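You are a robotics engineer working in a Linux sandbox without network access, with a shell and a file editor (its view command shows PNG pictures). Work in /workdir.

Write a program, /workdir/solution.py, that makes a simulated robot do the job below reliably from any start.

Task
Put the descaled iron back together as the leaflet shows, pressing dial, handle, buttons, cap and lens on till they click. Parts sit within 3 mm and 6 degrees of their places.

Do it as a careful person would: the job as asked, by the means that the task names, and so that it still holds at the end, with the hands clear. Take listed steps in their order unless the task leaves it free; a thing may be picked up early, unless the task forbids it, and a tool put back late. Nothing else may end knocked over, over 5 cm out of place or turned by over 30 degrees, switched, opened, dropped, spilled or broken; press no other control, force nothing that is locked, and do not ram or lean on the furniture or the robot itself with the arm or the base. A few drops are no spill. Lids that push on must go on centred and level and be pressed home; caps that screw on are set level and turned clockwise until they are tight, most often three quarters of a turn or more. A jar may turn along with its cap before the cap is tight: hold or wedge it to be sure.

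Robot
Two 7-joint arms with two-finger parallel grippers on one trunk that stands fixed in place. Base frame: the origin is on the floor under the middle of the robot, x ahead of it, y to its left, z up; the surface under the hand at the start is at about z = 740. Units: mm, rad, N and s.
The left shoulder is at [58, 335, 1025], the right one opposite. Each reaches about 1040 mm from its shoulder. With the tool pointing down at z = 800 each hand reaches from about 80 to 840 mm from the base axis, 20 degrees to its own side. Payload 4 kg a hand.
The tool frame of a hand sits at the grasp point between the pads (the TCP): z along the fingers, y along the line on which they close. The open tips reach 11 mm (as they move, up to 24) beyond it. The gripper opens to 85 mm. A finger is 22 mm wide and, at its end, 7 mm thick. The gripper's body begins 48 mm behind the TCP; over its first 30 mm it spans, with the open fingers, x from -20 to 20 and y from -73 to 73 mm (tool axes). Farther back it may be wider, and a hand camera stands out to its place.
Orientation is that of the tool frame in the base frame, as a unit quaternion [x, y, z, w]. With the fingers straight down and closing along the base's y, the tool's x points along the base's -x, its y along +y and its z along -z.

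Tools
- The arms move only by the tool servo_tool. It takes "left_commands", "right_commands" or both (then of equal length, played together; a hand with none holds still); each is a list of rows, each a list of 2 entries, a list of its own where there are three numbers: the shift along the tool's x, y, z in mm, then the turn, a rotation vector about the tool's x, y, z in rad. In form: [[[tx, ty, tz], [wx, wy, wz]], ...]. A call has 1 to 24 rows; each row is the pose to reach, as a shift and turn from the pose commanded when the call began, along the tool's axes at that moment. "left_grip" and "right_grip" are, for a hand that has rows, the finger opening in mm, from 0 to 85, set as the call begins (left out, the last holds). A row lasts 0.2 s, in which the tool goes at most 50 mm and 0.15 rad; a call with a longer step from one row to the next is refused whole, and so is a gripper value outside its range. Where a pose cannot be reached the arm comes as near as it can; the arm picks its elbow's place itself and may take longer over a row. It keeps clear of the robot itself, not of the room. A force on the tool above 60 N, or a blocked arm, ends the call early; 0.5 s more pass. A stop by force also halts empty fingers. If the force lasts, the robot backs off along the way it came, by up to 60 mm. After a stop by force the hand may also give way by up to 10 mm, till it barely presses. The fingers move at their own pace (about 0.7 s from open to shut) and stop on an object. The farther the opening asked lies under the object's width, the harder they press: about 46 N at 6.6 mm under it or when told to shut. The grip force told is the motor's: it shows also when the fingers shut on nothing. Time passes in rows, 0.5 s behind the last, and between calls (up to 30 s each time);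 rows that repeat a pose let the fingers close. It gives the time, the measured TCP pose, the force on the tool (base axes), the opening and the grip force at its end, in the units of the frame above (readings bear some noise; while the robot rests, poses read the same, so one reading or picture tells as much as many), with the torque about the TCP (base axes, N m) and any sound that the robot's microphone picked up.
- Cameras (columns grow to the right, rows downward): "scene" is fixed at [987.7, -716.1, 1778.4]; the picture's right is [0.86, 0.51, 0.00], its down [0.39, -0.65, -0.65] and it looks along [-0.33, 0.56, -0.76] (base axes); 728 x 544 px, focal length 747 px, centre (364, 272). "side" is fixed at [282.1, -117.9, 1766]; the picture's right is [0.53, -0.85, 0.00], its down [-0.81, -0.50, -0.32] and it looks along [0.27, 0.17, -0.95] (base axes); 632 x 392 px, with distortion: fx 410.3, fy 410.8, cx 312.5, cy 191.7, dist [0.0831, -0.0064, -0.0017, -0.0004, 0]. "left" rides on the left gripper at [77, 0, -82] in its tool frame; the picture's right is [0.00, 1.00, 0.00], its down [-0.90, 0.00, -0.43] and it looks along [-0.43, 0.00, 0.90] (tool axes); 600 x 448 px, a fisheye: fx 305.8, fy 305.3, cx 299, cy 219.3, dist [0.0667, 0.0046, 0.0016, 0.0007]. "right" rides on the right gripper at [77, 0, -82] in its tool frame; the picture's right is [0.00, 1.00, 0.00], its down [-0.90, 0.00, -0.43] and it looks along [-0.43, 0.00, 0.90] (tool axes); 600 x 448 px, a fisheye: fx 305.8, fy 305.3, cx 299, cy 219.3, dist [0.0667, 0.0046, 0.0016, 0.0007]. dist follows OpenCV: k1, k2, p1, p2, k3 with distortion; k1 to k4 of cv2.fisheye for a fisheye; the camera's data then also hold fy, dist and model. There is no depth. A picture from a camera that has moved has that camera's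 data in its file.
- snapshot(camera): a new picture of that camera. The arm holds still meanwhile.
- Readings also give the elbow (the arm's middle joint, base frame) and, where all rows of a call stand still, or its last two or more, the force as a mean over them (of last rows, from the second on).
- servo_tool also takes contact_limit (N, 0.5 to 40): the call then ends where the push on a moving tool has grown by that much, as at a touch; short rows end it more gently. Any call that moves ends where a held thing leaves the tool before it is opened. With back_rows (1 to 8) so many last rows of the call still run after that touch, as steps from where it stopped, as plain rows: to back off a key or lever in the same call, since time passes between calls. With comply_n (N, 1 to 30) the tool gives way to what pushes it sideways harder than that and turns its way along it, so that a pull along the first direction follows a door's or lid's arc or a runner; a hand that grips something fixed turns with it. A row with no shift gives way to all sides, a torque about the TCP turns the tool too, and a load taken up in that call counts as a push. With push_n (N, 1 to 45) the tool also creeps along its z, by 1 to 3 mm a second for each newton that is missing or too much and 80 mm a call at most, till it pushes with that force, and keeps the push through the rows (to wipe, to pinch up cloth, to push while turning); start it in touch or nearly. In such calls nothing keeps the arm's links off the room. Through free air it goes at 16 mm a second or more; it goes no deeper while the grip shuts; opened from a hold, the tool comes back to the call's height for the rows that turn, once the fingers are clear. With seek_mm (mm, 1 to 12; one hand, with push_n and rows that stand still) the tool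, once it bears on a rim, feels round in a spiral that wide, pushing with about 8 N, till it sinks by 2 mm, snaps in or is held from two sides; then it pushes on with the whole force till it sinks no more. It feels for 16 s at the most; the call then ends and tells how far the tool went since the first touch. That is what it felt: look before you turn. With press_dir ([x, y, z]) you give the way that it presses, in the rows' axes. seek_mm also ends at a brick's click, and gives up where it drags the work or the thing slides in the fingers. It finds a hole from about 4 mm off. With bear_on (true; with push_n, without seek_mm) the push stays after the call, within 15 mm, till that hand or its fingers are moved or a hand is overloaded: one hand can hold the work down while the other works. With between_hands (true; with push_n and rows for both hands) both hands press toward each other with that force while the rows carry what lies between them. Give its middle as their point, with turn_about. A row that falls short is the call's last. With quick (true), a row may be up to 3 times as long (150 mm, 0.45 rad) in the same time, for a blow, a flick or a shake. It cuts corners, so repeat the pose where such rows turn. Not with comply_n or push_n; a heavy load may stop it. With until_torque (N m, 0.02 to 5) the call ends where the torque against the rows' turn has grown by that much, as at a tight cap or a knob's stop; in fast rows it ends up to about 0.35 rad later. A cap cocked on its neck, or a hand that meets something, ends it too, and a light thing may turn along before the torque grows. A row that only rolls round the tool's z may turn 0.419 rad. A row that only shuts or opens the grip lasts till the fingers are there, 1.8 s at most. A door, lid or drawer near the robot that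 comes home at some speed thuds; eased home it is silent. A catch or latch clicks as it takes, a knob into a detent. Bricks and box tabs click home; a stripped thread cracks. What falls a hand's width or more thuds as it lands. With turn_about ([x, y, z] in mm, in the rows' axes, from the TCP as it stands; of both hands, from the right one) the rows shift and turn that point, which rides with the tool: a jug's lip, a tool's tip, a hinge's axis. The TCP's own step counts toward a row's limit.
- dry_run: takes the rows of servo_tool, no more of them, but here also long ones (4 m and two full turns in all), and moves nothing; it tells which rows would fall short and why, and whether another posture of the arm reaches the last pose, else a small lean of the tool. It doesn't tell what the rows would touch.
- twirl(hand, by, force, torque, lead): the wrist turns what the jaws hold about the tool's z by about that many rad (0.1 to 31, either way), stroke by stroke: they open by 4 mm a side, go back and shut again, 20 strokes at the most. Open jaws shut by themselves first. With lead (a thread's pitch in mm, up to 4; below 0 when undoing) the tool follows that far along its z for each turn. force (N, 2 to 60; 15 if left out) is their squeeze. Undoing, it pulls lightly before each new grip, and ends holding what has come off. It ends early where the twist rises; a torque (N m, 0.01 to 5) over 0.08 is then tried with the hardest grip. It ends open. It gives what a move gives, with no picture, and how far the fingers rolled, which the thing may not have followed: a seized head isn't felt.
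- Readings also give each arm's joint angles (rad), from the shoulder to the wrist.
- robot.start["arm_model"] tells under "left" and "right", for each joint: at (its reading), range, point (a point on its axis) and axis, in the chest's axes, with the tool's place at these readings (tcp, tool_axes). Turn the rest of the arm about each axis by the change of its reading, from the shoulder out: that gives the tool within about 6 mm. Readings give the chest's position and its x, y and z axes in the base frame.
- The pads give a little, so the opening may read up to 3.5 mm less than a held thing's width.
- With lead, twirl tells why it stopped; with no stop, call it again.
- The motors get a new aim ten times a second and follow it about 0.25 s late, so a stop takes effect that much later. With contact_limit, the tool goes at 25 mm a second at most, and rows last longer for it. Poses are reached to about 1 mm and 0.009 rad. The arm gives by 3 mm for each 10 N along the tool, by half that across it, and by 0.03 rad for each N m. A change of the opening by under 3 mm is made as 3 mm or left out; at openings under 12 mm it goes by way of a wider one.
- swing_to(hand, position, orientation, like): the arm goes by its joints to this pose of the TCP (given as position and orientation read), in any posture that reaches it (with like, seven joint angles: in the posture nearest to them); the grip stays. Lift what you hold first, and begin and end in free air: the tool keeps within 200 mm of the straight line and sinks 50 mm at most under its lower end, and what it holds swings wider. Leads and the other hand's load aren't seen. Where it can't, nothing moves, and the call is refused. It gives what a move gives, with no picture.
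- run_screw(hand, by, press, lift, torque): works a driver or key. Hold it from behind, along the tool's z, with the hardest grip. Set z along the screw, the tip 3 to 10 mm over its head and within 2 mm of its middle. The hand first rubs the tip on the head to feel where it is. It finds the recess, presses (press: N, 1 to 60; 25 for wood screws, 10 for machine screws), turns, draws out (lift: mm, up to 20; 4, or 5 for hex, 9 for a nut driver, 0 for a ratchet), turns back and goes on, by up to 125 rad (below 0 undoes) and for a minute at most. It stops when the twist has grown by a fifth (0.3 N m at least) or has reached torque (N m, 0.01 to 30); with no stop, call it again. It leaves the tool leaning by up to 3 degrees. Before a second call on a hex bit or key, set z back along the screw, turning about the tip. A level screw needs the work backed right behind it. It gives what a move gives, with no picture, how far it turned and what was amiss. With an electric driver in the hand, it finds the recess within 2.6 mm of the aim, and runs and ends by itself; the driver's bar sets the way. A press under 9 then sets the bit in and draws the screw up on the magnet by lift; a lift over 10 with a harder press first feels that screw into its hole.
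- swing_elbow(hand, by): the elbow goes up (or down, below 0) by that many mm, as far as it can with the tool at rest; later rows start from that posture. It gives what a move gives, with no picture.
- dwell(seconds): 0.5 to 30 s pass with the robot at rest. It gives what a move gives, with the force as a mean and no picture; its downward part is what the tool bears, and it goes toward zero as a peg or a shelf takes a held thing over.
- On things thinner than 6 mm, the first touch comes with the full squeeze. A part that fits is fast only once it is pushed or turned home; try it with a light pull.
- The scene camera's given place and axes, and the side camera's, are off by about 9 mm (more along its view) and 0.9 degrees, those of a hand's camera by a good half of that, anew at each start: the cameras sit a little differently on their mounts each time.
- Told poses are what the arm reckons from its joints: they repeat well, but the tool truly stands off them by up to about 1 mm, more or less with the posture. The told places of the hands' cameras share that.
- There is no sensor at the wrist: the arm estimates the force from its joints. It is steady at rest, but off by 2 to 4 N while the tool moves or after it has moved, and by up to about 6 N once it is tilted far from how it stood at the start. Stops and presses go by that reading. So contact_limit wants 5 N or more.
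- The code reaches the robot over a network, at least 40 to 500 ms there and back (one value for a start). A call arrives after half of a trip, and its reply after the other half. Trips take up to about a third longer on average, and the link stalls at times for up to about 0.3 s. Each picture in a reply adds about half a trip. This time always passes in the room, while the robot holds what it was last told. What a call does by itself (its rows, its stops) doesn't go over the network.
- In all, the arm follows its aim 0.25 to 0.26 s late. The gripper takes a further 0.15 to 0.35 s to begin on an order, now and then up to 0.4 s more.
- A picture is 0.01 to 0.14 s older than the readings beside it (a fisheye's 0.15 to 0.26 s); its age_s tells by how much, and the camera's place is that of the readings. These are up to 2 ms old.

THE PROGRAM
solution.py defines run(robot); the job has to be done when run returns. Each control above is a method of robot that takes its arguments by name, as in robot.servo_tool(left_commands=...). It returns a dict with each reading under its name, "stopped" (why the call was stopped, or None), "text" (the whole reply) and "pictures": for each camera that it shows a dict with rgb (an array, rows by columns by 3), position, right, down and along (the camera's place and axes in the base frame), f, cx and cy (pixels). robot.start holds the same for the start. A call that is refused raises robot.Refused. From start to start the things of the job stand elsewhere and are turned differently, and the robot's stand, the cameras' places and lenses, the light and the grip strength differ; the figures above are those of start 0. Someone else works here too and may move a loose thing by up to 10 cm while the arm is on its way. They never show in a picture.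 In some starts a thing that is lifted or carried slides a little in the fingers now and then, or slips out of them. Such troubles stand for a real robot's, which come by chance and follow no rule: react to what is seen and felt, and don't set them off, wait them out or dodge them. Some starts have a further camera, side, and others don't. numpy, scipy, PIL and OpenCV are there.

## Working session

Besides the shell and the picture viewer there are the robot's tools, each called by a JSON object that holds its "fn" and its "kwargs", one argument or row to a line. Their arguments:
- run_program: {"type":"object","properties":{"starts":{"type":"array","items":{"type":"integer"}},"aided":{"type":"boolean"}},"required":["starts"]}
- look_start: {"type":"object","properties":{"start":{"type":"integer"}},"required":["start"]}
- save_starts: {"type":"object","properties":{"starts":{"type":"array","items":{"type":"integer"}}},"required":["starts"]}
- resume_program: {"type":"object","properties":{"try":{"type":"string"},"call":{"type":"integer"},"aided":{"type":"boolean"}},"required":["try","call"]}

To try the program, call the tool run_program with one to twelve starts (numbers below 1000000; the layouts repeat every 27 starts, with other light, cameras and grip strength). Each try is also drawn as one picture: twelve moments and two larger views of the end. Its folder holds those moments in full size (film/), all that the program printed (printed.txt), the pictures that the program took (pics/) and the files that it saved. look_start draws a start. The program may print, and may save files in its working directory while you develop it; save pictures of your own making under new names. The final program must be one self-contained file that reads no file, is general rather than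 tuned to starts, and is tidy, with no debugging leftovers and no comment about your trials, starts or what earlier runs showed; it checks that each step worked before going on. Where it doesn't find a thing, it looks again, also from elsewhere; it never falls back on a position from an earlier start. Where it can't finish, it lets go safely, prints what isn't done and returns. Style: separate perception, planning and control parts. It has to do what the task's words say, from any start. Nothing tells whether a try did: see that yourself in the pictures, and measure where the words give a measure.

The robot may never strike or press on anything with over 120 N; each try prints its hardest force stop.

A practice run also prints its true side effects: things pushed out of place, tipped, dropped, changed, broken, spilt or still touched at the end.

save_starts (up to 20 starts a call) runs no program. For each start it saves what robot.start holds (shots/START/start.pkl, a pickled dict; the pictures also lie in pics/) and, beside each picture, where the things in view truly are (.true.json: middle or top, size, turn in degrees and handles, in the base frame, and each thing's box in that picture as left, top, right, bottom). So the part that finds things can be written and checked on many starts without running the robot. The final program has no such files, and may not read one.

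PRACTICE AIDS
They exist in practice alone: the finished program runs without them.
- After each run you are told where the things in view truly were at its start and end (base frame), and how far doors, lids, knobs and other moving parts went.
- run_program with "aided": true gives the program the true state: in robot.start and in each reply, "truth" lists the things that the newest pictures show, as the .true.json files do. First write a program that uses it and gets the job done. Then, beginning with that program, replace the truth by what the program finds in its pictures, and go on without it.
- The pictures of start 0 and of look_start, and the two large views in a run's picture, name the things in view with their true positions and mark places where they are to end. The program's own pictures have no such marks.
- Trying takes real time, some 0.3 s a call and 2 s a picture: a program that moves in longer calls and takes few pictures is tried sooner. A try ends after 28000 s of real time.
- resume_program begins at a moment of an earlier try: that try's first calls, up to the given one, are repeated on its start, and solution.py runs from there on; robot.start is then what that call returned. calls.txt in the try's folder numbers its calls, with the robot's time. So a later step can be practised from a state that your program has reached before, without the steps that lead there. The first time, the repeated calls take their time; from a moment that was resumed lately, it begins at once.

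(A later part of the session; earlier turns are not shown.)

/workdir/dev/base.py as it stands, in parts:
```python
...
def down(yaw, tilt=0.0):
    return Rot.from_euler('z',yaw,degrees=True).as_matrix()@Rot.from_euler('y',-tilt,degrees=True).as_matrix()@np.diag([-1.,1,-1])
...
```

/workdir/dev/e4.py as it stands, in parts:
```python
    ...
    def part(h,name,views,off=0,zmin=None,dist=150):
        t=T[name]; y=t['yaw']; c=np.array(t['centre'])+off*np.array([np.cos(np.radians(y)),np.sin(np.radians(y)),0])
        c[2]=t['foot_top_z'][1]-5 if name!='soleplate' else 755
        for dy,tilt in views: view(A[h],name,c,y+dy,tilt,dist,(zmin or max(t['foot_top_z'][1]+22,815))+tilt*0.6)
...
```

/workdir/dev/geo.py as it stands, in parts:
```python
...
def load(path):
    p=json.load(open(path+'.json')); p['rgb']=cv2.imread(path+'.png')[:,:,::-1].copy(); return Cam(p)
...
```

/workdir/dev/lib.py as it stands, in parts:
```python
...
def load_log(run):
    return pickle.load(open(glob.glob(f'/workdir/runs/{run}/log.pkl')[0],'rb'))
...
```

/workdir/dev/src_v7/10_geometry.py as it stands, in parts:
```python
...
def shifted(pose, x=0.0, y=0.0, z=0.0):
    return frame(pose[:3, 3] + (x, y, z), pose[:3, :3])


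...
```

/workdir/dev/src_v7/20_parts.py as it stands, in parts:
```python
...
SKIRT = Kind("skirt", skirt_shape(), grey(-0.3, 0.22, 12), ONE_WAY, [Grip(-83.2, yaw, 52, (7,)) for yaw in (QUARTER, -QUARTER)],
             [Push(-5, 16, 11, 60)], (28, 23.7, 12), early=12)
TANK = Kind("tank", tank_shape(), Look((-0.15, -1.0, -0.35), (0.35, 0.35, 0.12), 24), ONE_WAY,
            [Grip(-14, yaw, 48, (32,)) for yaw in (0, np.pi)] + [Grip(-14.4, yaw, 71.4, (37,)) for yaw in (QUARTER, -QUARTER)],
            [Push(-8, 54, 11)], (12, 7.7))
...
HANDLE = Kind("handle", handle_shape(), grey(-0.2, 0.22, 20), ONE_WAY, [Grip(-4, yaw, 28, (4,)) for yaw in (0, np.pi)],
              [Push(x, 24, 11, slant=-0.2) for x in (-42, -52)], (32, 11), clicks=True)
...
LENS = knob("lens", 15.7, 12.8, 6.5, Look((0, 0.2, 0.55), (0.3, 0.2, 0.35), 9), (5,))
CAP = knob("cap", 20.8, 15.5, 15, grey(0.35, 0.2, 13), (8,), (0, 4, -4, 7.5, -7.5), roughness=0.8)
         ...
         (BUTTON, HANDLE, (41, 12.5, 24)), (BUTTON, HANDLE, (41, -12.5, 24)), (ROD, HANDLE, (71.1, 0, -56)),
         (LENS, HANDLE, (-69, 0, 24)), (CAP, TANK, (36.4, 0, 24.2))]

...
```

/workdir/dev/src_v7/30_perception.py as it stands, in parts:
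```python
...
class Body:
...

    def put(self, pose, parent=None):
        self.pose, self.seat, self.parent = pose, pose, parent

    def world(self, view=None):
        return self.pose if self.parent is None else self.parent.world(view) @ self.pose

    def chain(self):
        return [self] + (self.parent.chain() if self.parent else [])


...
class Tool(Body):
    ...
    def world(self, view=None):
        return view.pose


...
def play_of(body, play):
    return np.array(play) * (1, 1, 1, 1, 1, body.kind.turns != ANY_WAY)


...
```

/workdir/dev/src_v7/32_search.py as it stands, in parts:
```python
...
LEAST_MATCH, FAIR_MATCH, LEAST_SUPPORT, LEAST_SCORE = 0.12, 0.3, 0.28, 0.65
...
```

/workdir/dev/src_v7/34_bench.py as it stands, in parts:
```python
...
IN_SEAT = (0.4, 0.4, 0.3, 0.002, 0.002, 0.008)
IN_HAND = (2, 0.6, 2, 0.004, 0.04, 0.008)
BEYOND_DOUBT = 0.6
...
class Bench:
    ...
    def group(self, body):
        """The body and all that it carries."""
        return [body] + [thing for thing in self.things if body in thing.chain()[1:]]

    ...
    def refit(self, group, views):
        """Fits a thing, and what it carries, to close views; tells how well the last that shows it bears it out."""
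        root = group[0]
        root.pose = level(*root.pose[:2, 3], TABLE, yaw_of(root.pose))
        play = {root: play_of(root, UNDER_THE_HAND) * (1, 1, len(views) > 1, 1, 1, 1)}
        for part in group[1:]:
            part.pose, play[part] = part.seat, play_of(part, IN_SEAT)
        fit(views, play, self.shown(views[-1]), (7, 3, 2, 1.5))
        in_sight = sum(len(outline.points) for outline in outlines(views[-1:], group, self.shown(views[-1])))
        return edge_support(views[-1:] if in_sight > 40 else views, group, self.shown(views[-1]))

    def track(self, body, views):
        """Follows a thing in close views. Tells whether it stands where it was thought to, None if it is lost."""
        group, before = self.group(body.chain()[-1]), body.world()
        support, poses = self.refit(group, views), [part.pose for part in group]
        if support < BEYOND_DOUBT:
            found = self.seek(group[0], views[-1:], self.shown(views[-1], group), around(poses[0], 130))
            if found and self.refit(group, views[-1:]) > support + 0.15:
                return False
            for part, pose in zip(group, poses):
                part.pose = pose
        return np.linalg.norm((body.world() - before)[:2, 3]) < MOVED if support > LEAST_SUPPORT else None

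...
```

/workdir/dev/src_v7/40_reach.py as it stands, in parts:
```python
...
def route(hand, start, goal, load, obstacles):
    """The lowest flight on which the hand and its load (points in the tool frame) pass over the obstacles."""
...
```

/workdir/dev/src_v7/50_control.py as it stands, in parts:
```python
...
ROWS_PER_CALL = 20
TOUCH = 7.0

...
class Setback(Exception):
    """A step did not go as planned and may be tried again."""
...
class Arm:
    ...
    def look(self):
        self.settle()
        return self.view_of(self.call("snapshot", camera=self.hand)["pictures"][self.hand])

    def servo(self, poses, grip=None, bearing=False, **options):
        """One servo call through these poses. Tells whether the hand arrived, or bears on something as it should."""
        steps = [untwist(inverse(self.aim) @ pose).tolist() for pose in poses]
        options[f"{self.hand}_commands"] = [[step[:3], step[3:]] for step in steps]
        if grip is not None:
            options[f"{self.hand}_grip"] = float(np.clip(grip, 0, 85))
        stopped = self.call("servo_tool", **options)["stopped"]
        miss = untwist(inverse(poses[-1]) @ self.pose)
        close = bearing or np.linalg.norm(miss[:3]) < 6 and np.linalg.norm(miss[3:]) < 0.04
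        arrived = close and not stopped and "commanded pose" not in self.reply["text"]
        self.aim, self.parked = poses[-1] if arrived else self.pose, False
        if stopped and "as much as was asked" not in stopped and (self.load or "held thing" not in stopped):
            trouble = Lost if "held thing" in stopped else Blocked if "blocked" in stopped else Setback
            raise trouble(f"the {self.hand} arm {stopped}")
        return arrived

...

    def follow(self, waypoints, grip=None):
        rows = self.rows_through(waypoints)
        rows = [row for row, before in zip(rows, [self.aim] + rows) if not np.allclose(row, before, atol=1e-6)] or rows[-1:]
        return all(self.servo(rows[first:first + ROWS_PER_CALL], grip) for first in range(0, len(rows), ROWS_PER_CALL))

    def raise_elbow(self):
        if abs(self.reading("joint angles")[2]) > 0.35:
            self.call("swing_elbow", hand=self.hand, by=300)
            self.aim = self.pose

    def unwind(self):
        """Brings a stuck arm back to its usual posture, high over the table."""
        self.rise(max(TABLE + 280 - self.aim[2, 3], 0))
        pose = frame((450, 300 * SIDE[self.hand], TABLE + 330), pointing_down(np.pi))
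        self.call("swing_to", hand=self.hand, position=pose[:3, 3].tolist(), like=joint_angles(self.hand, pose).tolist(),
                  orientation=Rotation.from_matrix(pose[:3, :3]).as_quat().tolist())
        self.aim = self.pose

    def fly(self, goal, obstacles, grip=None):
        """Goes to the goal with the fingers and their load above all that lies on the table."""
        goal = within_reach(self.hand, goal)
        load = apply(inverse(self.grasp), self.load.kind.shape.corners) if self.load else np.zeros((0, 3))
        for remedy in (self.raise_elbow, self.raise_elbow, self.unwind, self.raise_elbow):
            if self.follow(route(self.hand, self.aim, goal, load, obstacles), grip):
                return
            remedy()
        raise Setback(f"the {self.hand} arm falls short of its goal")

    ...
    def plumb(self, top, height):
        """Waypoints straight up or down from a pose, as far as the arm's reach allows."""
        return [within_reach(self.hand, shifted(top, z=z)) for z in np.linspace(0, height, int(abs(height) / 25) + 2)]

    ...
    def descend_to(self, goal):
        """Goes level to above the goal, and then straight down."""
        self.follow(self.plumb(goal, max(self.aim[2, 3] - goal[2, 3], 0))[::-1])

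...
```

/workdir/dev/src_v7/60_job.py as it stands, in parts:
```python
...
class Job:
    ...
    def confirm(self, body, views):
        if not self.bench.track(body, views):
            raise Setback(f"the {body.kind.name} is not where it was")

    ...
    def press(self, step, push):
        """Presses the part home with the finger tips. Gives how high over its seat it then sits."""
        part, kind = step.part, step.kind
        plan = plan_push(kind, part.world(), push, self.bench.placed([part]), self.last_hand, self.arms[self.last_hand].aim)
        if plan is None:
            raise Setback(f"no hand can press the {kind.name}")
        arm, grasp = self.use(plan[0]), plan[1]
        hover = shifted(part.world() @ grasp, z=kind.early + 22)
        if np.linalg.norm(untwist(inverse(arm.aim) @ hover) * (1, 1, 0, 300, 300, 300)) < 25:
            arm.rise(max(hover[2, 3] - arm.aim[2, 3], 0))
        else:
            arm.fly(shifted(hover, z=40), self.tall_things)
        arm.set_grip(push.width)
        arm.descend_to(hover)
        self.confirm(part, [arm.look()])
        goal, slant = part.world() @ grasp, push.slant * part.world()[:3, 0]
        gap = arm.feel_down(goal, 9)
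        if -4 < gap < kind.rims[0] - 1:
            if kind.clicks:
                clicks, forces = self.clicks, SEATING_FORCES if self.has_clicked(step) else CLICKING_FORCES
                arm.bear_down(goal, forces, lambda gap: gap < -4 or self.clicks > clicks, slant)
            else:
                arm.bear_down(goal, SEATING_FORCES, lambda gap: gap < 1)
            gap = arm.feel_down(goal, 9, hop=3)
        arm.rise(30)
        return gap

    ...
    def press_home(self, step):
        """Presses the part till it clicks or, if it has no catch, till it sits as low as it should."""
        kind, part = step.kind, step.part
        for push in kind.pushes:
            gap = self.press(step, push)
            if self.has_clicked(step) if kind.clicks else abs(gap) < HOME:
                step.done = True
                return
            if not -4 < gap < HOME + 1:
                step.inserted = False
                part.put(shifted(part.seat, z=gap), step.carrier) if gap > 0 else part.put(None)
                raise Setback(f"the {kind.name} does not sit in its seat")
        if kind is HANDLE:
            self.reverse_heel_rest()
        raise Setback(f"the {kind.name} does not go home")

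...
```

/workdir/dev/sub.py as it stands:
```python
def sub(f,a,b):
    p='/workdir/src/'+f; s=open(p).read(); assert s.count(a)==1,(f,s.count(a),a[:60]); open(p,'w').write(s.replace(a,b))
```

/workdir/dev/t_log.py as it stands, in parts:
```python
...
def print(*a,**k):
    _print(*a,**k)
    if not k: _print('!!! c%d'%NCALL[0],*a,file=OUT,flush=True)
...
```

```bash
cd /workdir; cat dev/resume.py; sed -n '/^## heel rest left cost35/,/^STOCK/p' runs/031_start6/log.txt | cut -c1-330; python3 - <<'E'
exec(open('dev/sub.py').read())
sub('20_parts.py','''(28, 23.7, 12), early=12)''','''(28, 25.5, 23, 20.5, 18, 12), early=12)''')
sub('20_parts.py','''         (LENS, HANDLE, (-69, 0, 24)), (CAP, TANK, (36.4, 0, 24.2))]''','''         (CAP, TANK, (36.4, 0, 24.2)), (LENS, HANDLE, (-69, 0, 24))]''')
sub('30_perception.py','''    def put(self, pose, parent=None):
        self.pose, self.seat, self.parent = pose, pose, parent''','''    def put(self, pose, parent=None, askew=False):
        self.pose, self.seat, self.parent, self.askew = pose, pose, parent, askew''')
sub('34_bench.py','''IN_HAND = ''','''ASKEW = (1, 1, 3, 0.02, 0.05, 0.02)
IN_HAND = ''')
sub('34_bench.py','''play_of(part, IN_SEAT)''','''play_of(part, ASKEW if part.askew else IN_SEAT)''')
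sub('34_bench.py','''        group, before = self.group(body.chain()[-1]), body.world()
        support, poses''','''        group = self.group(body.chain()[-1])
        before, former = body.world(), [part.pose for part in group]
        support, poses''')
sub('34_bench.py','''            for part, pose in zip(group, poses):''','''            for part, pose in zip(group, poses if support > LEAST_SUPPORT else former):''')
sub('50_control.py','''    def follow(self, waypoints, grip=None):''','''    def follow(self, waypoints, grip=None, **options):''')
sub('50_control.py','''        return all(self.servo(rows[first:first + ROWS_PER_CALL], grip) for first in range(0, len(rows), ROWS_PER_CALL))''',
'''        return all(self.servo(rows[k:k + ROWS_PER_CALL], grip, **options) for k in range(0, len(rows), ROWS_PER_CALL))''')
sub('50_control.py','''        """Goes level to above the goal, and then straight down."""
        self.follow(self.plumb(goal, max(self.aim[2, 3] - goal[2, 3], 0))[::-1])''','''        """Goes level to above the goal, and then straight down, unless something is in the way."""
        self.follow(self.plumb(goal, max(self.aim[2, 3] - goal[2, 3], 0))[::-1], contact_limit=BUMP)''')
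sub('50_control.py','''TOUCH = 7.0''','''TOUCH, BUMP = 7.0, 10.0''')
sub('60_job.py','''        self.confirm(part, [arm.look()])
        goal, slant = part.world() @ grasp, push.slant * part.world()[:3, 0]''','''        steady = self.bench.track(part, [arm.look()])
        if not (steady or steady is None and step.setbacks):
            raise Setback(f"the {kind.name} is not where it was")
        goal, slant = part.world() @ grasp, push.slant * part.world()[:3, 0]''')
sub('60_job.py','''        """Presses the part home with the finger tips. Gives how high over its seat it then sits."""''','''        """Presses the part home with the finger tips. Gives how high over its seat it then sits.

        If the pictures keep failing to show it in its seat, it may hang above that, and touch alone decides."""''')
sub('60_job.py','''part.put(shifted(part.seat, z=gap), step.carrier) if gap > 0''','''part.put(shifted(part.seat, z=gap), step.carrier, askew=True) if gap > 0''')
E
```

```text
"""resume.py RUN CALL [extra tails]: builds solution.py that goes on from a checkpoint"""
exec(open('/workdir/dev/lib.py').read())
import base64,os
run,call=sys.argv[1],int(sys.argv[2]); f=f'/workdir/runs/{run}/ckpt.pkl'
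if os.path.exists(f): c=pickle.load(open(f,'rb'))[call]
else:
    L=load_log(run); n=max(i for i,l in enumerate(L) if l['call']<=call and 'state' in l); S=list(L[n]['state'])
    eyes={h:Eye() for h in HANDS}; b=Bench(list(eyes.values())); T=b.things
    for h in HANDS:
        eyes[h].pose=[x for x in L if x['hand']==h and 'mount' in x][-1]['mount']
        eyes[h].table_tint=measure_table_tint([View(eyes[h],l['picture'],l['width']) for l in L[:12] if l['hand']==h])
    W={}
    for t in T:
        k=next(i for i,s in enumerate(S) if s[0]==t.kind.name); W[t]=S.pop(k)
        if t.parent is None: t.put(W[t][1])
    steps=[]; used=[]
    for kind,on,seat in STEPS:
        car=b.first(on); seat=frame(seat)
        P=[t for t in T if t.kind is kind and W[t][2]=='iron' and np.linalg.norm((W[t][1]-car.world()@seat)[:3,3])<5]
        if P:
            t=P[0]; d=wrap(yaw_of(W[t][1])-yaw_of(car.world())); t.put(seat@level(0,0,0,round(d/np.pi)*np.pi),car)
            t.stand=[p for k,p,w in L[11]['state'] if k==kind.name][0] if kind is HANDLE else None
            steps.append([t.seat if kind is HEEL else seat,T.index(t),True,kind is not HANDLE,False])
        else: steps.append([seat,None,False,False,False])
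    fp=[apply(p,NAMES[k].shape.solids[0].low)[:,:2] for k,p,w in L[11]['state']]
    c=dict(things=[(t.pose,t.seat,None if t.parent is None else T.index(t.parent),t.stand) for t in T],eyes=[(eyes[h].pose,eyes[h].table_tint,None,False) for h in HANDS],
        table=cv2.convexHull(np.vstack(fp).astype(np.float32)).reshape(-1,2),steps=steps,first_stand=None,last_hand=L[n]['hand'])
    print([(s[1],s[2],s[3]) for s in steps])
open('/workdir/dev/x/state.py','w').write('import base64\nRESUME=pickle.loads(base64.b64decode(%r))\n'%base64.b64encode(pickle.dumps(c)).decode())
os.system('/workdir/build.sh dev/t_log.py dev/x/state.py '+' '.join(sys.argv[3:]))
## heel rest left cost35 tilt-28 early0 c171 t314
  track heel rest [36] True [ 0.1  0.6  0.  -0.   0.1  6.3] sup60
  track heel rest [36, 37] True [-0.2 -0.1  0.1  0.1  0.2 -4.2] sup50
    c179 l 7.0 w59.5 miss [ 0.4  0.4 -0.4] z-0.4 F [1 2 1]  
    c180 l w44.1 miss [0.3 0.4 0. ] z0.0 F [1 2 1]  
  held 38 [ -0.1   0.4  -0.1   0.6 -12.7  -7.3] sup56 w 44.1
  SET DOWN heel rest [530. -10.]
  held 39 [ -1.   -0.    0.2   0.2 -83.1   0.8] sup53 w 44.1
    c189 l 7.0 w44.1 miss [-2.1  0.9 31.7] z23.7 F [-2  0 -2]  left hand out of reach, approached as far as the arm can: row 3 (row 3: joint 6 at its end (1 is at the shoulder); short by 3.0 mm and 0.017 rad)
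    c190 l w44.1 miss [-4.3  2.4 20.1] z43.8 F [-2 -1 -2]  left hand out of reach, approached as far as the arm can: row 3 (row 3: joint 6 at its end (1 is at the shoulder); short by 11.0 mm and 0.0 rad)
!!! c190 Setback: something lies under the heel rest.
    c192 l w44.1 miss [-6.   2.9 19.7] z63.4 F [-2  0  0]  
  SET DOWN heel rest [904.2 327.1]
    c193 l w44.1 miss [-6.9  3.1 18.8] z170.6 F [1 0 0] SHORT 
  held 40 [ 1.   0.1 -0.4 -0.  82.5 -3.6] sup62 w 44.1
    c199 l 7.0 w44.1 miss [0.6 0.3 8.8] z0.8 F [2 2 4]  T
    c220 swing_elbow []
STOCK [41, 50] 49s dial 595,-314/0 sole 727,54/-80 hand 519,317/80 leaf 926,-44/13 heel 904,327/153 rack 607,-31/-82 butt 672,-342/0 butt 621,-422/0 lens 496,-299/0 cap 769,-332/0
```

```bash
cd /workdir; grep -c swing_elbow runs/031_*/log.txt | tr '\n' ' '; python3 - <<'E'
exec(open('dev/sub.py').read())
sub('50_control.py','''        close = bearing or np.linalg.norm(miss[:3]) < 6 and np.linalg.norm(miss[3:]) < 0.04
        arrived = close and not stopped and "commanded pose" not in self.reply["text"]''','''        close, text = np.linalg.norm(miss[:3]) < 6 and np.linalg.norm(miss[3:]) < 0.04, self.reply["text"]
        arrived = (close or bearing and "out of reach" not in text) and not stopped and "commanded pose" not in text''')
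sub('50_control.py','''        for remedy in (self.raise_elbow, self.raise_elbow, self.unwind, self.raise_elbow):
            if self.follow(route(self.hand, self.aim, goal, load, obstacles), grip):
                return
            remedy()''','''        for attempt in range(4):
            arrived = self.follow(route(self.hand, self.aim, goal, load, obstacles), grip)
            self.unwind() if attempt == 2 and not arrived else self.raise_elbow()
            if arrived:
                return''')
sub('50_control.py','''obstacles)
            self.raise_elbow()
            self.parked = True''','''obstacles)
            self.parked = True''')
import pickle
print(sorted(pickle.load(open('runs/031_start7/ckpt.pkl','rb'))))
E
cat > dev/x/stop.py <<'E'
_ph=Job.press_home
def press_home(j,step):
    _ph(j,step)
    if step.kind is SKIRT:
        for s in j.steps: s.done=True
Job.press_home=press_home
E
python3 dev/resume.py 031_start7 129 dev/x/stop.py; sed -n 125,131p runs/031_start7/calls.txt | cut -c1-120
```

```text
runs/031_start11/log.txt:0 runs/031_start12/log.txt:0 runs/031_start4/log.txt:0 runs/031_start6/log.txt:3 runs/031_start7/log.txt:0 runs/031_start9/log.txt:0 [35, 56, 66, 96, 106, 129, 167, 207, 247, 287, 326]
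125 254.2 s servo_tool
126 255.7 s servo_tool
127 256.9 s servo_tool
128 258.5 s servo_tool
129 259.6 s servo_tool
130 264.3 s servo_tool
131 265.3 s servo_tool
```

{"fn": "resume_program", "kwargs": {
  "try": "031_start7",
  "call": 129,
  "aided": true
}}

```text
start 7: the program ran to its end; ended at 966 s after 270 calls; force stops 0; side effects: none; picture: runs/032_start7/film.png
truly, at the start (base frame, mm): steel iron soleplate middle [569.0, 86.0, 762.0], turned -25.0 degrees; cream thermostat middle [498.0, -253.0, 759.0], turned 170.0 degrees; red steam seal middle [457.0, 401.0, 756.0], turned 39.0 degrees; dark heat skirt middle [574.0, 290.0, 748.0], turned 7.0 degrees; teal water tank middle [571.0, -84.0, 767.0], turned 161.0 degrees; white heel rest middle [539.0, 423.0, 772.0], turned 41.0 degrees; white piston pump middle [405.0, 135.0, 777.0], turned -90.0 degrees; white piston pump middle [405.0, 85.0, 777.0], turned -90.0 degrees; green anti-scale rod middle [405.0, 34.0, 796.0], turned -90.0 degrees; yellow heat dial middle [597.0, -201.0, 747.0], turned -129.0 degrees; iron handle middle [382.0, 397.0, 755.0], turned 79.0 degrees; blue pump button middle [352.0, 89.0, 747.0], turned -150.0 degrees; blue pump button middle [804.0, -100.0, 747.0], turned -176.0 degrees; white filler cap middle [446.0, -66.0, 748.0], turned -22.0 degrees; orange pilot lens middle [501.0, -168.0, 747.0], turned -106.0 degrees; wooden parts rack middle [405.0, 110.0, 760.0], turned -90.0 degrees
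truly, at the end (base frame, mm): steel iron soleplate middle [613.0, 72.0, 762.0], turned -22.0 degrees; cream thermostat middle [576.0, 87.0, 767.0], turned 159.0 degrees; red steam seal middle [659.0, 53.0, 764.0], turned 1.0 degrees; dark heat skirt middle [611.0, 73.0, 764.0], turned -23.0 degrees; teal water tank middle [571.0, -84.0, 767.0], turned 161.0 degrees; white heel rest middle [539.0, 423.0, 772.0], turned 41.0 degrees; white piston pump middle [405.0, 135.0, 777.0], turned -90.0 degrees; white piston pump middle [405.0, 85.0, 777.0], turned -90.0 degrees; green anti-scale rod middle [405.0, 34.0, 796.0], turned -90.0 degrees; yellow heat dial middle [597.0, -201.0, 747.0], turned -129.0 degrees; iron handle middle [382.0, 397.0, 755.0], turned 79.0 degrees; blue pump button middle [352.0, 89.0, 747.0], turned -150.0 degrees; blue pump button middle [804.0, -100.0, 747.0], turned -176.0 degrees; white filler cap middle [446.0, -66.0, 748.0], turned -22.0 degrees; orange pilot lens middle [501.0, -168.0, 747.0], turned -106.0 degrees
Setback: the skirt is not where it was.
Setback: the skirt does not sit in its seat.
Setback: the fingers do not get hold of the skirt.
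Setback: the fingers do not get hold of the skirt.
The iron is back together.
```

```bash
cd /workdir; grep -v "^  held" runs/032_start7/log.txt | cut -c1-190; python3 - <<'E'
exec(open('/workdir/dev/lib.py').read())
L=load_log('032_start7'); last=None
for n,l in enumerate(L):
    T={t['name'].split()[-1]:t for t in l['truth'] or ()}
    s=[(T[k]['centre'],T[k]['yaw'],T[k].get('tilt')) for k in ('soleplate','skirt') if k in T]
    if s!=last and len(s)==2: print(n,l['call'],s); last=s
E
```

```text
  track skirt [2] None [0. 0. 0. 0. 0. 0.] sup16
!!! c9 Setback: the skirt is not where it was.
    c13 swing_elbow []
    c23 swing_elbow []
    c27 swing_elbow []
    c35 swing_elbow []
    c42 swing_elbow []
    c46 swing_elbow []
STOCK [3, 12] 66s dial 597,-202/0 sole 570,84/-24 hand 381,395/78 leaf 764,246/-9 tank 572,-85/160 heel 538,422/-139 rack 404,32/-89 butt 804,-99/0 butt 350,88/0 lens 500,-169/0 cap 445,-66/
  track skirt [13] None [0. 0. 0. 0. 0. 0.] sup26
    c55 r 7.0 w60.5 miss [ 0.2  0.1 27.8] z18.8 F [-2 -1  1]  T
    c56 r w60.7 miss [1.6 1.2 7.9] z18.5 F [-2 -2 10] d [ 0.  -0.1] r [ 5 -3  0]  
    c57 r w59.5 miss [ 3.4  2.7 16.3] z18.1 F [-3 -4 21] d [0.2 0.1] r [5 3 0]  
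    c58 r w59.5 miss [ 4.3  3.7 21.6] z17.6 F [-3 -5 29] d [0.2 0.4] r [2 2 0]  
    c59 r w60.0 miss [ 5.2  4.4 25.7] z16.6 F [-3 -4 33] d [0.3 0.4] r [6 7 1]  
    c60 r w67.2 miss [ 6.9  7.3 26.7] z9.3 F [ 2 -1 31] d [0.7 2.2] r [8 7 1]  
    c61 r w61.9 miss [0.3 1.7 4.5] z13.8 F [-1  0  5] d [0.1 1.6] r [ 6 -7  5]  stopped in row 3 (right hand): the held thing left the tool; the commanded pose is now the measured one
    c62 r 7.0 w61.2 miss [-0.2  0.1 24.6] z15.6 F [ 1 -1  2]  T
  PRESS skirt x-5 gap15.6 click False right tilt-7 c48
!!! c63 Setback: the skirt does not sit in its seat.
    c68 swing_elbow []
    c78 swing_elbow []
    c82 swing_elbow []
    c90 swing_elbow []
    c94 swing_elbow []
    c98 swing_elbow []
STOCK [14, 23] 50s dial 597,-202/0 sole 572,83/-24 hand 381,395/78 leaf 764,246/-9 tank 572,-85/160 heel 538,422/-139 rack 404,32/-89 butt 805,-100/0 butt 350,88/0 lens 500,-169/0 cap 445,-6
STEP skirt c103
## skirt right cost25 tilt-14 early6 c103 t495
    c107 swing_elbow []
  track skirt [24] True [ -0.3  -0.8   0.3  -4.  -13.6 -17.7] sup44
  track skirt [24, 25] True [  0.8   0.1  -3.3  -5.  -15.5   1.6] sup32
    c113 r 7.0 w66.5 miss [0.1 0.4 0.9] z0.9 F [-1  0  3]  
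    c114 r w0.0 miss [-1.8  1.7  2.7] z2.7 F [-4  0  6]  
!!! c115 Setback: the fingers do not get hold of the skirt.
    c118 r w66.5 miss [ 0.  -0.2 -0.4] z2.6 F [0 1 0]  
    c121 swing_elbow []
    c125 swing_elbow []
    c132 swing_elbow []
    c136 swing_elbow []
    c141 swing_elbow []
    c145 swing_elbow []
    c152 swing_elbow []
    c156 swing_elbow []
STOCK [26, 35] 53s dial 597,-202/0 sole 591,81/-22 hand 381,395/78 leaf 764,246/-9 tank 572,-85/160 heel 538,422/-139 rack 404,32/-89 butt 804,-100/0 butt 351,88/0 lens 500,-169/0 cap 445,-6
STEP skirt c158
## skirt left cost40 tilt-28 early6 c158 t648
    c161 swing_elbow []
  track skirt [36] True [-1.5  2.5 -0.1 17.8  4.4 23.1] sup54
  track skirt [36, 37] True [  0.5   0.   -0.6 -16.9 -31.2  -6.6] sup42
    c167 l 7.0 w66.0 miss [0.3 0.1 0.1] z0.1 F [0 0 2]  
    c168 l w0.0 miss [0.1 0.1 4.2] z4.2 F [-2  0  8]  
!!! c169 Setback: the fingers do not get hold of the skirt.
    c171 l w65.5 miss [ 0.3  0.2 -0.3] z3.2 F [ 0 -1  1]  
    c180 swing_elbow []
    c184 swing_elbow []
    c188 swing_elbow []
    c193 swing_elbow []
    c203 swing_elbow []
    c207 swing_elbow []
STOCK [38, 47] 40s dial 597,-202/0 sole 614,71/-22 hand 381,395/78 leaf 762,245/-9 tank 572,-85/160 heel 538,422/-139 rack 404,32/-89 butt 805,-100/0 butt 350,88/0 lens 500,-169/0 cap 445,-6
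STEP skirt c209
## skirt left cost57 tilt-42 early8 c209 t795
    c213 swing_elbow []
  track skirt [48] True [-1.9  2.1 -2.1 10.7 75.4  5.6] sup59
  track skirt [48, 49] True [  1.1   1.   -1.1   7.5 -52.3  18.7] sup38
    c219 l 7.0 w66.5 miss [-0.1 -1.  -0.4] z-0.4 F [0 0 3]  
    c220 l w50.9 miss [-0.2 -0.5  0.1] z0.1 F [ 0 -1  2]  
  track soleplate [51] True [  2.   -3.2   0.5  -0.1   0.2 -13.3] sup90
  track soleplate [51, 52] True [ 0.  -0.1 -0.1 -0.   0.  -0.1] sup0
    c230 l 7.0 w50.9 miss [ 0.3  0.1 22.3] z28.3 F [ 0 -2  1]  T
    c231 l 7.0 w50.9 miss [ 1.  -0.3 21.8] z27.8 F [-1 -1  0]  T
    c232 l 7.0 w50.9 miss [ 1.  -0.3 21.4] z27.4 F [-1 -1  1]  T
    c233 l 7.0 w50.9 miss [ 0.2 -0.2 21. ] z27.0 F [-1 -1  1]  T
    c234 l 7.0 w50.9 miss [ 0.7 -0.1 21. ] z27.0 F [-1 -1  4]  T
    c235 l 7.0 w50.9 miss [ 0.7 -0.5 20.9] z26.9 F [-1 -2  1]  T
    c236 l 7.0 w50.9 miss [ 0.2 -0.5 20.8] z26.8 F [ 0 -2  1]  T
    c237 l 7.0 w50.9 miss [-0.2  0.  20.8] z26.8 F [-1 -1  1]  T
    c238 l 7.0 w50.9 miss [-0.   0.  20.8] z26.8 F [ 0 -1  2]  T
    c239 l 7.0 w50.9 miss [-0.   0.8 20.5] z26.5 F [-1 -1  2]  T
    c240 l 7.0 w50.9 miss [-0.2 -0.2 20.7] z26.7 F [-1  0  1]  T
    c241 l 7.0 w50.9 miss [ 0.4  0.3 20.6] z26.6 F [-1 -1  1]  T
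    c242 l 7.0 w50.9 miss [-0.7  0.3 20.4] z26.4 F [ 0 -1  1]  T
    c243 l 7.0 w50.9 miss [-0.4  0.2 20.6] z26.6 F [-1  0  0]  T
    c244 l 7.0 w50.9 miss [-1.   0.5 19.3] z25.3 F [0 0 1]  T
    c245 l 7.0 w50.9 miss [-0.5 -0.2 20.6] z26.6 F [ 0 -2  1]  T
  FEEL skirt False calls 16 gap26.6 off 1.6 0.2 left
  track soleplate [53] True [-2.9 -1.   0.1  0.1 -0.  -7.8] sup98
  track soleplate [53, 54] True [-0.1 -0.   0.   0.  -0.  -0.3] sup0
    c252 l 7.0 w50.9 miss [-0.1  0.  -0.1] z5.9 F [ 1 -2 -1]  
  FEEL skirt True calls 1 gap5.9 off -0.0 0.0 left
    c257 swing_elbow []
  track skirt [55] True [ 0.4 -0.3 -0.1 -0.4  1.  -5. ] sup89
    c262 l 7.0 w60.0 miss [ 0.1 -0.1  9.1] z0.1 F [-1  0  2]  T
    c263 l w60.5 miss [ 1.8 -1.3  8. ] z-0.2 F [ 0  0 11] d [ 0.  -0.4] r [ 2  0 -2]  
    c264 l w60.0 miss [ 0.2 -0.3  0.2] z-0.0 F [0 0 3] d [ 0.1 -0.2] r [ 2  2 -2]  
    c265 l 7.0 w60.0 miss [-0.1 -0.5  9.1] z0.1 F [-2  0  2]  T
  PRESS skirt x-5 gap0.1 click False left tilt-7 c254
    c270 swing_elbow []
!!! c270 The iron is back together.
END c270 t965 cpu326 rss698
0 2 [([570.0, 86.0, 762.0], -25.0, 0), ([568.0, 87.0, 783.0], -25.0, 5)]
14 70 [([570.0, 85.0, 762.0], -25.0, 0), ([569.0, 86.0, 764.0], -25.0, 0)]
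26 123 [([590.0, 82.0, 762.0], -22.0, 0), ([589.0, 83.0, 764.0], -23.0, 0)]
38 175 [([613.0, 73.0, 762.0], -22.0, 0), ([612.0, 73.0, 764.0], -22.0, 0)]
50 223 [([613.0, 72.0, 762.0], -22.0, 0), ([612.0, 73.0, 809.0], -22.0, 0)]
51 226 [([613.0, 72.0, 762.0], -22.0, 0), ([628.0, 116.0, 829.0], -22.0, 5)]
52 229 [([613.0, 72.0, 762.0], -22.0, 0), ([613.0, 71.0, 800.0], -23.0, 7)]
53 248 [([613.0, 72.0, 762.0], -22.0, 0), ([629.0, 112.0, 833.0], -22.0, 0)]
54 251 [([613.0, 72.0, 762.0], -22.0, 0), ([611.0, 73.0, 803.0], -22.0, 1)]
55 261 [([613.0, 72.0, 762.0], -22.0, 0), ([611.0, 73.0, 764.0], -22.0, 0)]
```

```bash
cd /workdir; wc -l src/*; cat build.sh; cat src/60_job*
```

```text
  228 src/10_geometry.py
  194 src/20_parts.py
  226 src/30_perception.py
  163 src/32_search.py
  164 src/34_bench.py
   96 src/40_reach.py
  197 src/45_grasps.py
  186 src/50_control.py
  407 src/60_job.py
 1861 total
#!/bin/sh
# usage: build.sh [dev tail files]
cd /workdir; cat src/*.py "$@" > solution.py


# ======================================================================================
# The job
# ======================================================================================

# Poses of the left hand from which it surveys the table: x, y, height, yaw and tilt in degrees. The right mirrors them.
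SURVEYS = [[(600, 410, 250, 90, -15), (620, 110, 250, 90, -15), (640, 150, 220, 180, -20), (570, 170, 170, 270, 15),
            (600, 420, 250, 270, -15)],
           [(690, 380, 210, 135, -15), (500, 460, 200, 180, 0), (470, 200, 190, 225, 0), (660, 40, 210, 130, -20)]]

SETBACKS_PER_STEP = 6
PECKS_PER_LOOK = (16, 30, 45)
HELD_FORCES = (12, 16, 17, 20, 21, 21, 21)
SEATING_FORCES = (11, 19, 27, 34, 42)
CLICKING_FORCES = (11, 19, 27, 34, 48, 50)
ON_RIM, SEATED, HOME = 1.5, 2.7, 2.5
IN_EASY_REACH = (500, 0)
RIGHTINGS, DROP = 6, 8


class Step:
    """A step of the leaflet, and how far it has come."""

    def __init__(self, kind, carrier, seat):
        self.kind, self.carrier, self.seat = kind, carrier, seat
        self.part, self.inserted, self.done = None, False, False
        self.clicks_before, self.setbacks = 0, 0


class Job:
    def __init__(self, robot):
        self.arms = {hand: Arm(robot, hand) for hand in HANDS}
        self.bench = Bench([arm.eye for arm in self.arms.values()])
        self.steps = [Step(kind, self.bench.first(carrier), frame(seat)) for kind, carrier, seat in STEPS]
        self.last_hand, self.first_stand = HANDS[0], None

    @property
    def tall_things(self):
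        return [thing for thing in self.bench.placed() if thing.kind is LEAFLET]

    @property
    def clicks(self):
        return sum(arm.clicks for arm in self.arms.values())

    @property
    def mounted(self):
        return [step.part for step in self.steps if step.done]

    def use(self, hand):
        for other in HANDS:
            if other != hand:
                self.arms[other].park(self.tall_things)
        self.last_hand = hand
        return self.arms[hand]

    def survey(self, views=()):
        """Looks over the table with both hands, and again from elsewhere if something is missing."""
        views = list(views)
        for poses in SURVEYS:
            for hand in sorted(HANDS, key=lambda hand: hand != self.last_hand):
                arm, side = self.use(hand), SIDE[hand]
                for x, y, height, yaw, tilt in poses:
                    pose = frame((x, side * y, TABLE + height), pointing_down(side * np.radians(yaw), np.radians(tilt)))
                    arm.fly(pose, self.tall_things, grip=85)
                    views.append(arm.look())
            self.bench.take_stock(views)
            if len(self.bench.placed()) == len(self.bench.things):
                return

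    def confirm(self, body, views):
        if not self.bench.track(body, views):
            raise Setback(f"the {body.kind.name} is not where it was")

    def take_hold(self, part, plan):
        arm, grasp = self.use(plan.hand), plan.source_turn @ plan.grasp
        arm.fly(shifted(part.world() @ grasp, z=120), self.tall_things, grip=plan.width + OPEN_BY)
        views = [arm.look()]
        self.confirm(part, views)
        arm.descend_to(shifted(part.world() @ grasp, z=min(part.kind.shape.height + 10, 40)))
        views.append(arm.look())
        self.confirm(part, views)
        if arm.feel_down(part.world() @ grasp, 0) > 2.5:
            raise Setback(f"the fingers meet something on their way to the {part.kind.name}")
        arm.set_grip(0)
        if abs(arm.width - plan.width + 1) > 4:
            arm.set_grip(plan.width + OPEN_BY)
            raise Setback(f"the fingers do not get hold of the {part.kind.name}")
        return arm

    def pick(self, part, plan):
        arm, bench = self.take_hold(part, plan), self.bench
        in_tool = inverse(arm.pose) @ part.world() @ plan.source_turn
        in_tool[1, 3] = inverse(plan.grasp)[1, 3]
        part.kind, change = righting(part.kind)
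        bench.take_in_hand(part, arm.eye, in_tool @ inverse(change))
        arm.load, arm.plan = part, plan._replace(grasp=change @ plan.grasp)
        arm.rise(LIFT)
        bench.track_held(part, arm.look())
        return arm

    def let_go(self, arm, pose, carrier=None):
        part, arm.load = arm.load, None
        part.put(pose, carrier)
        arm.set_grip(arm.width + LET_GO_BY + 3 * (part.kind is SEAL))
        arm.rise(35)

    def set_down(self, arm, pose, early=0):
        """Stands the held part on the table."""
        arm.fly(shifted(pose @ arm.grasp, z=25), self.tall_things)
        self.bench.track_held(arm.load, arm.look())
        if arm.feel_down(pose @ arm.grasp, -early or 8) > DROP + 6:
            raise Setback(f"something lies under the {arm.load.kind.name}")
        self.let_go(arm, pose)

    def set_aside(self, arm):
        """Puts the held part where it can be taken afresh."""
        part, rack = arm.load, self.bench.first(RACK)
        if part.kind is ROD and rack.pose is not None:
            with suppress(Setback):
                return self.insert(arm, rack, frame(RACKED[-1][1]), RACK_RIMS, 0)
        stands = self.bench.free_stands(part.kind, part, (arm.pose if part.stand is None else part.stand)[:2, 3])
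        poses = reachable_stands(arm.hand, part.kind, arm.grasp, arm.width + OPEN_BY, stands, self.bench.placed())
        for pose in islice(poses, 0, 30, 10):
            with suppress(Setback):
                return self.set_down(arm, pose)
            if arm.width < 3 or arm.load is None:
                break
        raise Setback(f"the {part.kind.name} cannot be set down")

    def gauge(self, arm, place, rim):
        """Touches the rim off centre, which tells how far along the camera's line of sight the held part sits.

        Tells whether it met the rim, rather than slipping into its guide."""
        goal, hold = place @ arm.grasp, arm.load.parent
        error = arm.feel_down(shifted(goal, *(3.5 * goal[:3, 1])), 7 - rim) - rim
        if abs(error) < 5.5:
            hold.pose = hold.pose @ frame((0, 0, -error / (goal @ hold.pose)[2, 2]))
        return error > -5.5

    def feel_in(self, arm, place, rims, early, count):
        """Takes the held part down its guides to the place. Tells whether it got in."""
        kind = arm.load.kind
        hop = 3 if kind.turns == ANY_WAY and self.gauge(arm, place, rims[0]) else 0

        def seated(gap):
            return gap < early + min(SEATED, rims[0] / 3)

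        def in_guide(gap):
            return gap < max(rims) and all(abs(gap - rim) > ON_RIM for rim in rims)

        for nudge in pecks(kind, count):
            goal = place @ nudge @ arm.grasp
            gap, hop = arm.feel_down(goal, -early or 7, hop=hop), 3
            if in_guide(gap) and not seated(gap):
                gap = arm.bear_down(goal, HELD_FORCES, lambda gap: seated(gap) or not in_guide(gap))
            if in_guide(gap) or seated(gap):
                return True
        return False

    def headroom(self, carrier, seat, rims):
        """How high over its seat a part is clear of the carrier and all that is on it."""
        top = max(part.world()[2, 3] + part.kind.shape.height for part in self.bench.group(carrier.chain()[-1]))
        return max(max(rims) + 20, top - (carrier.world() @ seat)[2, 3] + 3)

    def insert(self, arm, carrier, seat, rims, early):
        """Takes the held part to its seat on the carrier and lets it go there, unless it drops in by itself."""
        part, bench, lift = arm.load, self.bench, self.headroom(carrier, seat, rims)

        def place(turn):
            pose = carrier.world() @ seat @ turn
            return level(*pose[:3, 3], yaw_of(pose))

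        for count in PECKS_PER_LOOK:
            cost, turn, raised = cheapest_turn(arm.hand, Goal(place(np.eye(4)), lift, early), part.kind.turns, arm.plan.grasp,
                                               arm.plan.width + LET_GO_BY, bench.placed())
            if turn is None:
                raise Setback(f"the {arm.hand} hand cannot reach the seat of the {part.kind.name}")
            above = shifted(place(turn) @ arm.grasp, z=lift + 20)
            arm.fly(shifted(above, *(-45 * unit(above[:2, 0]))), self.tall_things)
            views = [arm.look()]
            bench.track_held(part, views[0])
            steady = bench.track(carrier, views)
            if steady:
                arm.descend_to(shifted(place(turn) @ arm.grasp, z=max(rims) + 10))
                views.append(arm.look())
                bench.track_held(part, views[1])
                steady = bench.track(carrier, views)
            if steady is None:
                raise Setback(f"the {carrier.kind.name} is not where it was")
            with suppress(Lost):
                if not steady or not self.feel_in(arm, place(turn), rims, raised, count):
                    continue
            return self.let_go(arm, seat @ turn, carrier)
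        raise Setback(f"the {part.kind.name} does not find its guide")

    def slide_iron(self, stand):
        """Slides the iron over the table, holding it by its topmost firm part. Tells whether there was a way."""
        iron = self.bench.first(SOLEPLATE)
        part = [part for part in [iron] + self.mounted if part.kind in (SOLEPLATE, HEEL, HANDLE)][-1]
        plan = plan_slide(part, stand, self.bench.placed())
        if plan:
            arm = self.take_hold(part, plan)
            self.first_stand = iron.pose if self.first_stand is None else self.first_stand
            hold = inverse(iron.pose) @ arm.aim
            try:
                arm.follow([pose @ hold for pose in between(iron.pose, stand, ROWS_PER_CALL)])
            finally:
                arm.set_grip(plan.width + OPEN_BY)
            iron.pose = arm.pose @ inverse(hold)
            arm.rise(LIFT)
        return plan is not None

    def goal_of(self, step, spare=0):
        return Goal(step.carrier.world() @ step.seat, self.headroom(step.carrier, step.seat, step.kind.rims) + spare, step.kind.early)

    def bring_within_reach(self, step):
        """Makes sure that a hand can get at the seat."""
        iron, obstacles = self.bench.first(SOLEPLATE), self.bench.placed([step.part])

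        def easy_at(stand):
            present, iron.pose = iron.pose, stand
            easy, iron.pose = can_reach(step.kind, self.goal_of(step, 60), obstacles), present
            return easy

        if not can_reach(step.kind, self.goal_of(step, 15), obstacles):
            if not any(self.slide_iron(stand) for stand in filter(easy_at, nearer_stands(iron.pose))):
                raise Setback(f"no hand can reach the seat of the {step.kind.name}")

    def put_iron_back(self):
        if self.first_stand is not None:
            moved = untwist(inverse(self.first_stand) @ self.bench.first(SOLEPLATE).pose)
            if np.linalg.norm(moved[:3]) > 30 or abs(moved[5]) > 0.3:
                self.slide_iron(self.first_stand)

    def relay(self, step):
        """Stands the step's part on the table where a hand can easily take it on. Tells whether there was a way."""
        part, bench = step.part, self.bench
        plan, stand = plan_relay(part.kind, part.world(), self.goal_of(step), bench.free_stands(part.kind, part, IN_EASY_REACH), bench.placed([part]))
        if plan:
            step.inserted = False
            self.set_down(self.pick(part, plan), stand @ plan.goal_turn)
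        return plan is not None

    def inspect(self, part):
        """Looks at a loose part from all sides, to tell how it rests."""
        bench, pose, views = self.bench, part.world(), []
        for hand, tool in plan_looks(pose, bench.placed()):
            arm = self.use(hand)
            arm.fly(tool, self.tall_things, grip=85)
            views.append(arm.look())
        if views and not bench.seek_fallen(part, views, bench.placed([part]), around(pose, 70)):
            part.put(None)
            raise Setback(f"the {part.kind.name} is not where it was")

    def right(self, part):
        """Gives a fallen part a quarter turn toward upright, or lays it where that can be done. The rod goes into the rack."""
        bench, rack, kind = self.bench, self.bench.first(RACK), part.kind
        obstacles = bench.placed([part]) + [Body(TABLE_TOP, frame((0, 0, TABLE)))]
        if kind.righted is ROD and rack.pose is not None:
            goals = [Goal(rack.pose @ frame(RACKED[-1][1]), max(RACK_RIMS) + 20)]
        else:
            goals = [Goal(stand, early=DROP) for stand in bench.free_stands(kind.righted, part, part.pose[:2, 3])]
        plan, goal = plan_righting(kind, part.pose, goals, obstacles)
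        if plan is None:
            stands = bench.free_stands(kind, part, IN_EASY_REACH)
            part.kind, goals = misplaced(kind), (Goal(stand) for stand in stands if can_take(kind, stand, obstacles, EASY))
            plan, goal = plan_righting(part.kind, part.pose, goals, obstacles)
        if plan is None:
            raise Setback(f"no hand can right the {kind.name}")
        arm = self.pick(part, plan)
        self.set_aside(arm) if part.kind is ROD else self.set_down(arm, goal.pose @ plan.goal_turn, plan.early)

    def stand_up(self, part):
        """Makes sure that a part which may have fallen over stands upright."""
        for _ in range(RIGHTINGS):
            if part.parent is None and len(RESTS[part.kind.name]) > 1:
                self.inspect(part)
            if not part.kind.righted:
                return
            self.right(part)
        raise Setback(f"the {part.kind.name} does not stay upright")

    def fetch(self, step):
        """Picks the part up with a hand that can take it to its seat, if need be after passing it on over the table."""
        part, goal, obstacles = step.part, self.goal_of(step), self.bench.placed([step.part])
        plan = plan_transfer(part.kind, part.world(), goal, obstacles)
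        if (plan is None or plan.cost > AWKWARD) and part.kind is not ROD and self.relay(step):
            plan = plan_transfer(part.kind, part.world(), goal, obstacles)
        if plan is None:
            raise Setback(f"no hand can take the {part.kind.name} to its seat")
        return self.pick(part, plan)

    def press(self, step, push):
        """Presses the part home with the finger tips. Gives how high over its seat it then sits.

        If the pictures keep failing to show it in its seat, it may hang above that, and touch alone decides."""
        part, kind = step.part, step.kind
        plan = plan_push(kind, part.world(), push, self.bench.placed([part]), self.last_hand, self.arms[self.last_hand].aim)
        if plan is None:
            raise Setback(f"no hand can press the {kind.name}")
        arm, grasp = self.use(plan[0]), plan[1]
        hover = shifted(part.world() @ grasp, z=kind.early + 22)
        if np.linalg.norm(untwist(inverse(arm.aim) @ hover) * (1, 1, 0, 300, 300, 300)) < 25:
            arm.rise(max(hover[2, 3] - arm.aim[2, 3], 0))
        else:
            arm.fly(shifted(hover, z=40), self.tall_things)
        arm.set_grip(push.width)
        arm.descend_to(hover)
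        steady = self.bench.track(part, [arm.look()])
        if not (steady or steady is None and step.setbacks):
            raise Setback(f"the {kind.name} is not where it was")
        goal, slant = part.world() @ grasp, push.slant * part.world()[:3, 0]
        gap = arm.feel_down(goal, 9)
        if -4 < gap < kind.rims[0] - 1:
            if kind.clicks:
                clicks, forces = self.clicks, SEATING_FORCES if self.has_clicked(step) else CLICKING_FORCES
                arm.bear_down(goal, forces, lambda gap: gap < -4 or self.clicks > clicks, slant)
            else:
                arm.bear_down(goal, SEATING_FORCES, lambda gap: gap < 1)
            gap = arm.feel_down(goal, 9, hop=3)
        arm.rise(30)
        return gap

    def has_clicked(self, step):
        return self.clicks > step.clicks_before

    def put_in(self, step):
        """Lays a part of the step's kind in its seat, after taking off what lies in the way."""
        waiting = [part for part in self.bench.placed(self.mounted) if part.kind.name == step.kind.name]
        if not waiting or step.carrier not in self.bench.placed():
            raise Setback(f"the {step.carrier.kind.name if waiting else step.kind.name} is nowhere to be seen")
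        step.part = step.part if step.part in waiting else waiting[0]
        for later in self.steps:
            if later is not step and not later.done and later.part and later.part.parent is later.carrier and not self.relay(later):
                raise Setback(f"the {later.kind.name} cannot be taken off")
        if step.part.handled or step.part.kind.righted:
            self.stand_up(step.part)
        self.bring_within_reach(step)
        arm = self.fetch(step)
        step.clicks_before = self.clicks
        self.insert(arm, step.carrier, step.seat, step.kind.rims, step.kind.early)
        step.inserted = True

    def press_home(self, step):
        """Presses the part till it clicks or, if it has no catch, till it sits as low as it should."""
        kind, part = step.kind, step.part
        for push in kind.pushes:
            gap = self.press(step, push)
            if self.has_clicked(step) if kind.clicks else abs(gap) < HOME:
                step.done = True
                return
            if not -4 < gap < HOME + 1:
                step.inserted = False
                part.put(shifted(part.seat, z=gap), step.carrier, askew=True) if gap > 0 else part.put(None)
                raise Setback(f"the {kind.name} does not sit in its seat")
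        if kind is HANDLE:
            self.reverse_heel_rest()
        raise Setback(f"the {kind.name} does not go home")

    def reverse_heel_rest(self):
        """The heel rest looks the same from both ends, yet the handle's catch may take one only: it goes on anew."""
        step = next(step for step in self.steps if step.kind is HEEL)
        step.seat, step.inserted, step.done = step.seat @ HALF_TURN, False, False

    def free_hands(self):
        """Leaves both hands empty and above the things."""
        for arm in self.arms.values():
            arm.call("dwell", seconds=1.0)
            arm.relax()
            if arm.load and arm.width < 3:
                arm.load.put(level(*arm.pose[:2, 3], TABLE))
                arm.load = None
            if arm.load:
                self.set_aside(arm)

    def assemble(self):
        """Works through the leaflet. After a setback it frees its hands, looks over the table and tries again."""
        views, surveyed = [arm.first_view for arm in self.arms.values()], False
        while (step := next((step for step in self.steps if not step.done), None)) and step.setbacks < SETBACKS_PER_STEP:
            try:
                if not surveyed:
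                    self.free_hands()
                    self.survey(views)
                    views, surveyed = [], True
                if not step.inserted:
                    self.put_in(step)
                self.press_home(step)
            except Setback as setback:
                print(f"Setback: {setback}.")
                step.setbacks, surveyed = step.setbacks + 1, False

    def withdraw(self):
        with suppress(Setback):
            self.free_hands()
            self.put_iron_back()
        for arm in self.arms.values():
            with suppress(Setback):
                arm.park(self.tall_things)


def run(robot):
    job = Job(robot)
    job.assemble()
    job.withdraw()
    missing = [step.kind.name for step in job.steps if not step.done]
    print(f"Not done: {', '.join(missing)}." if missing else "The iron is back together.")
```

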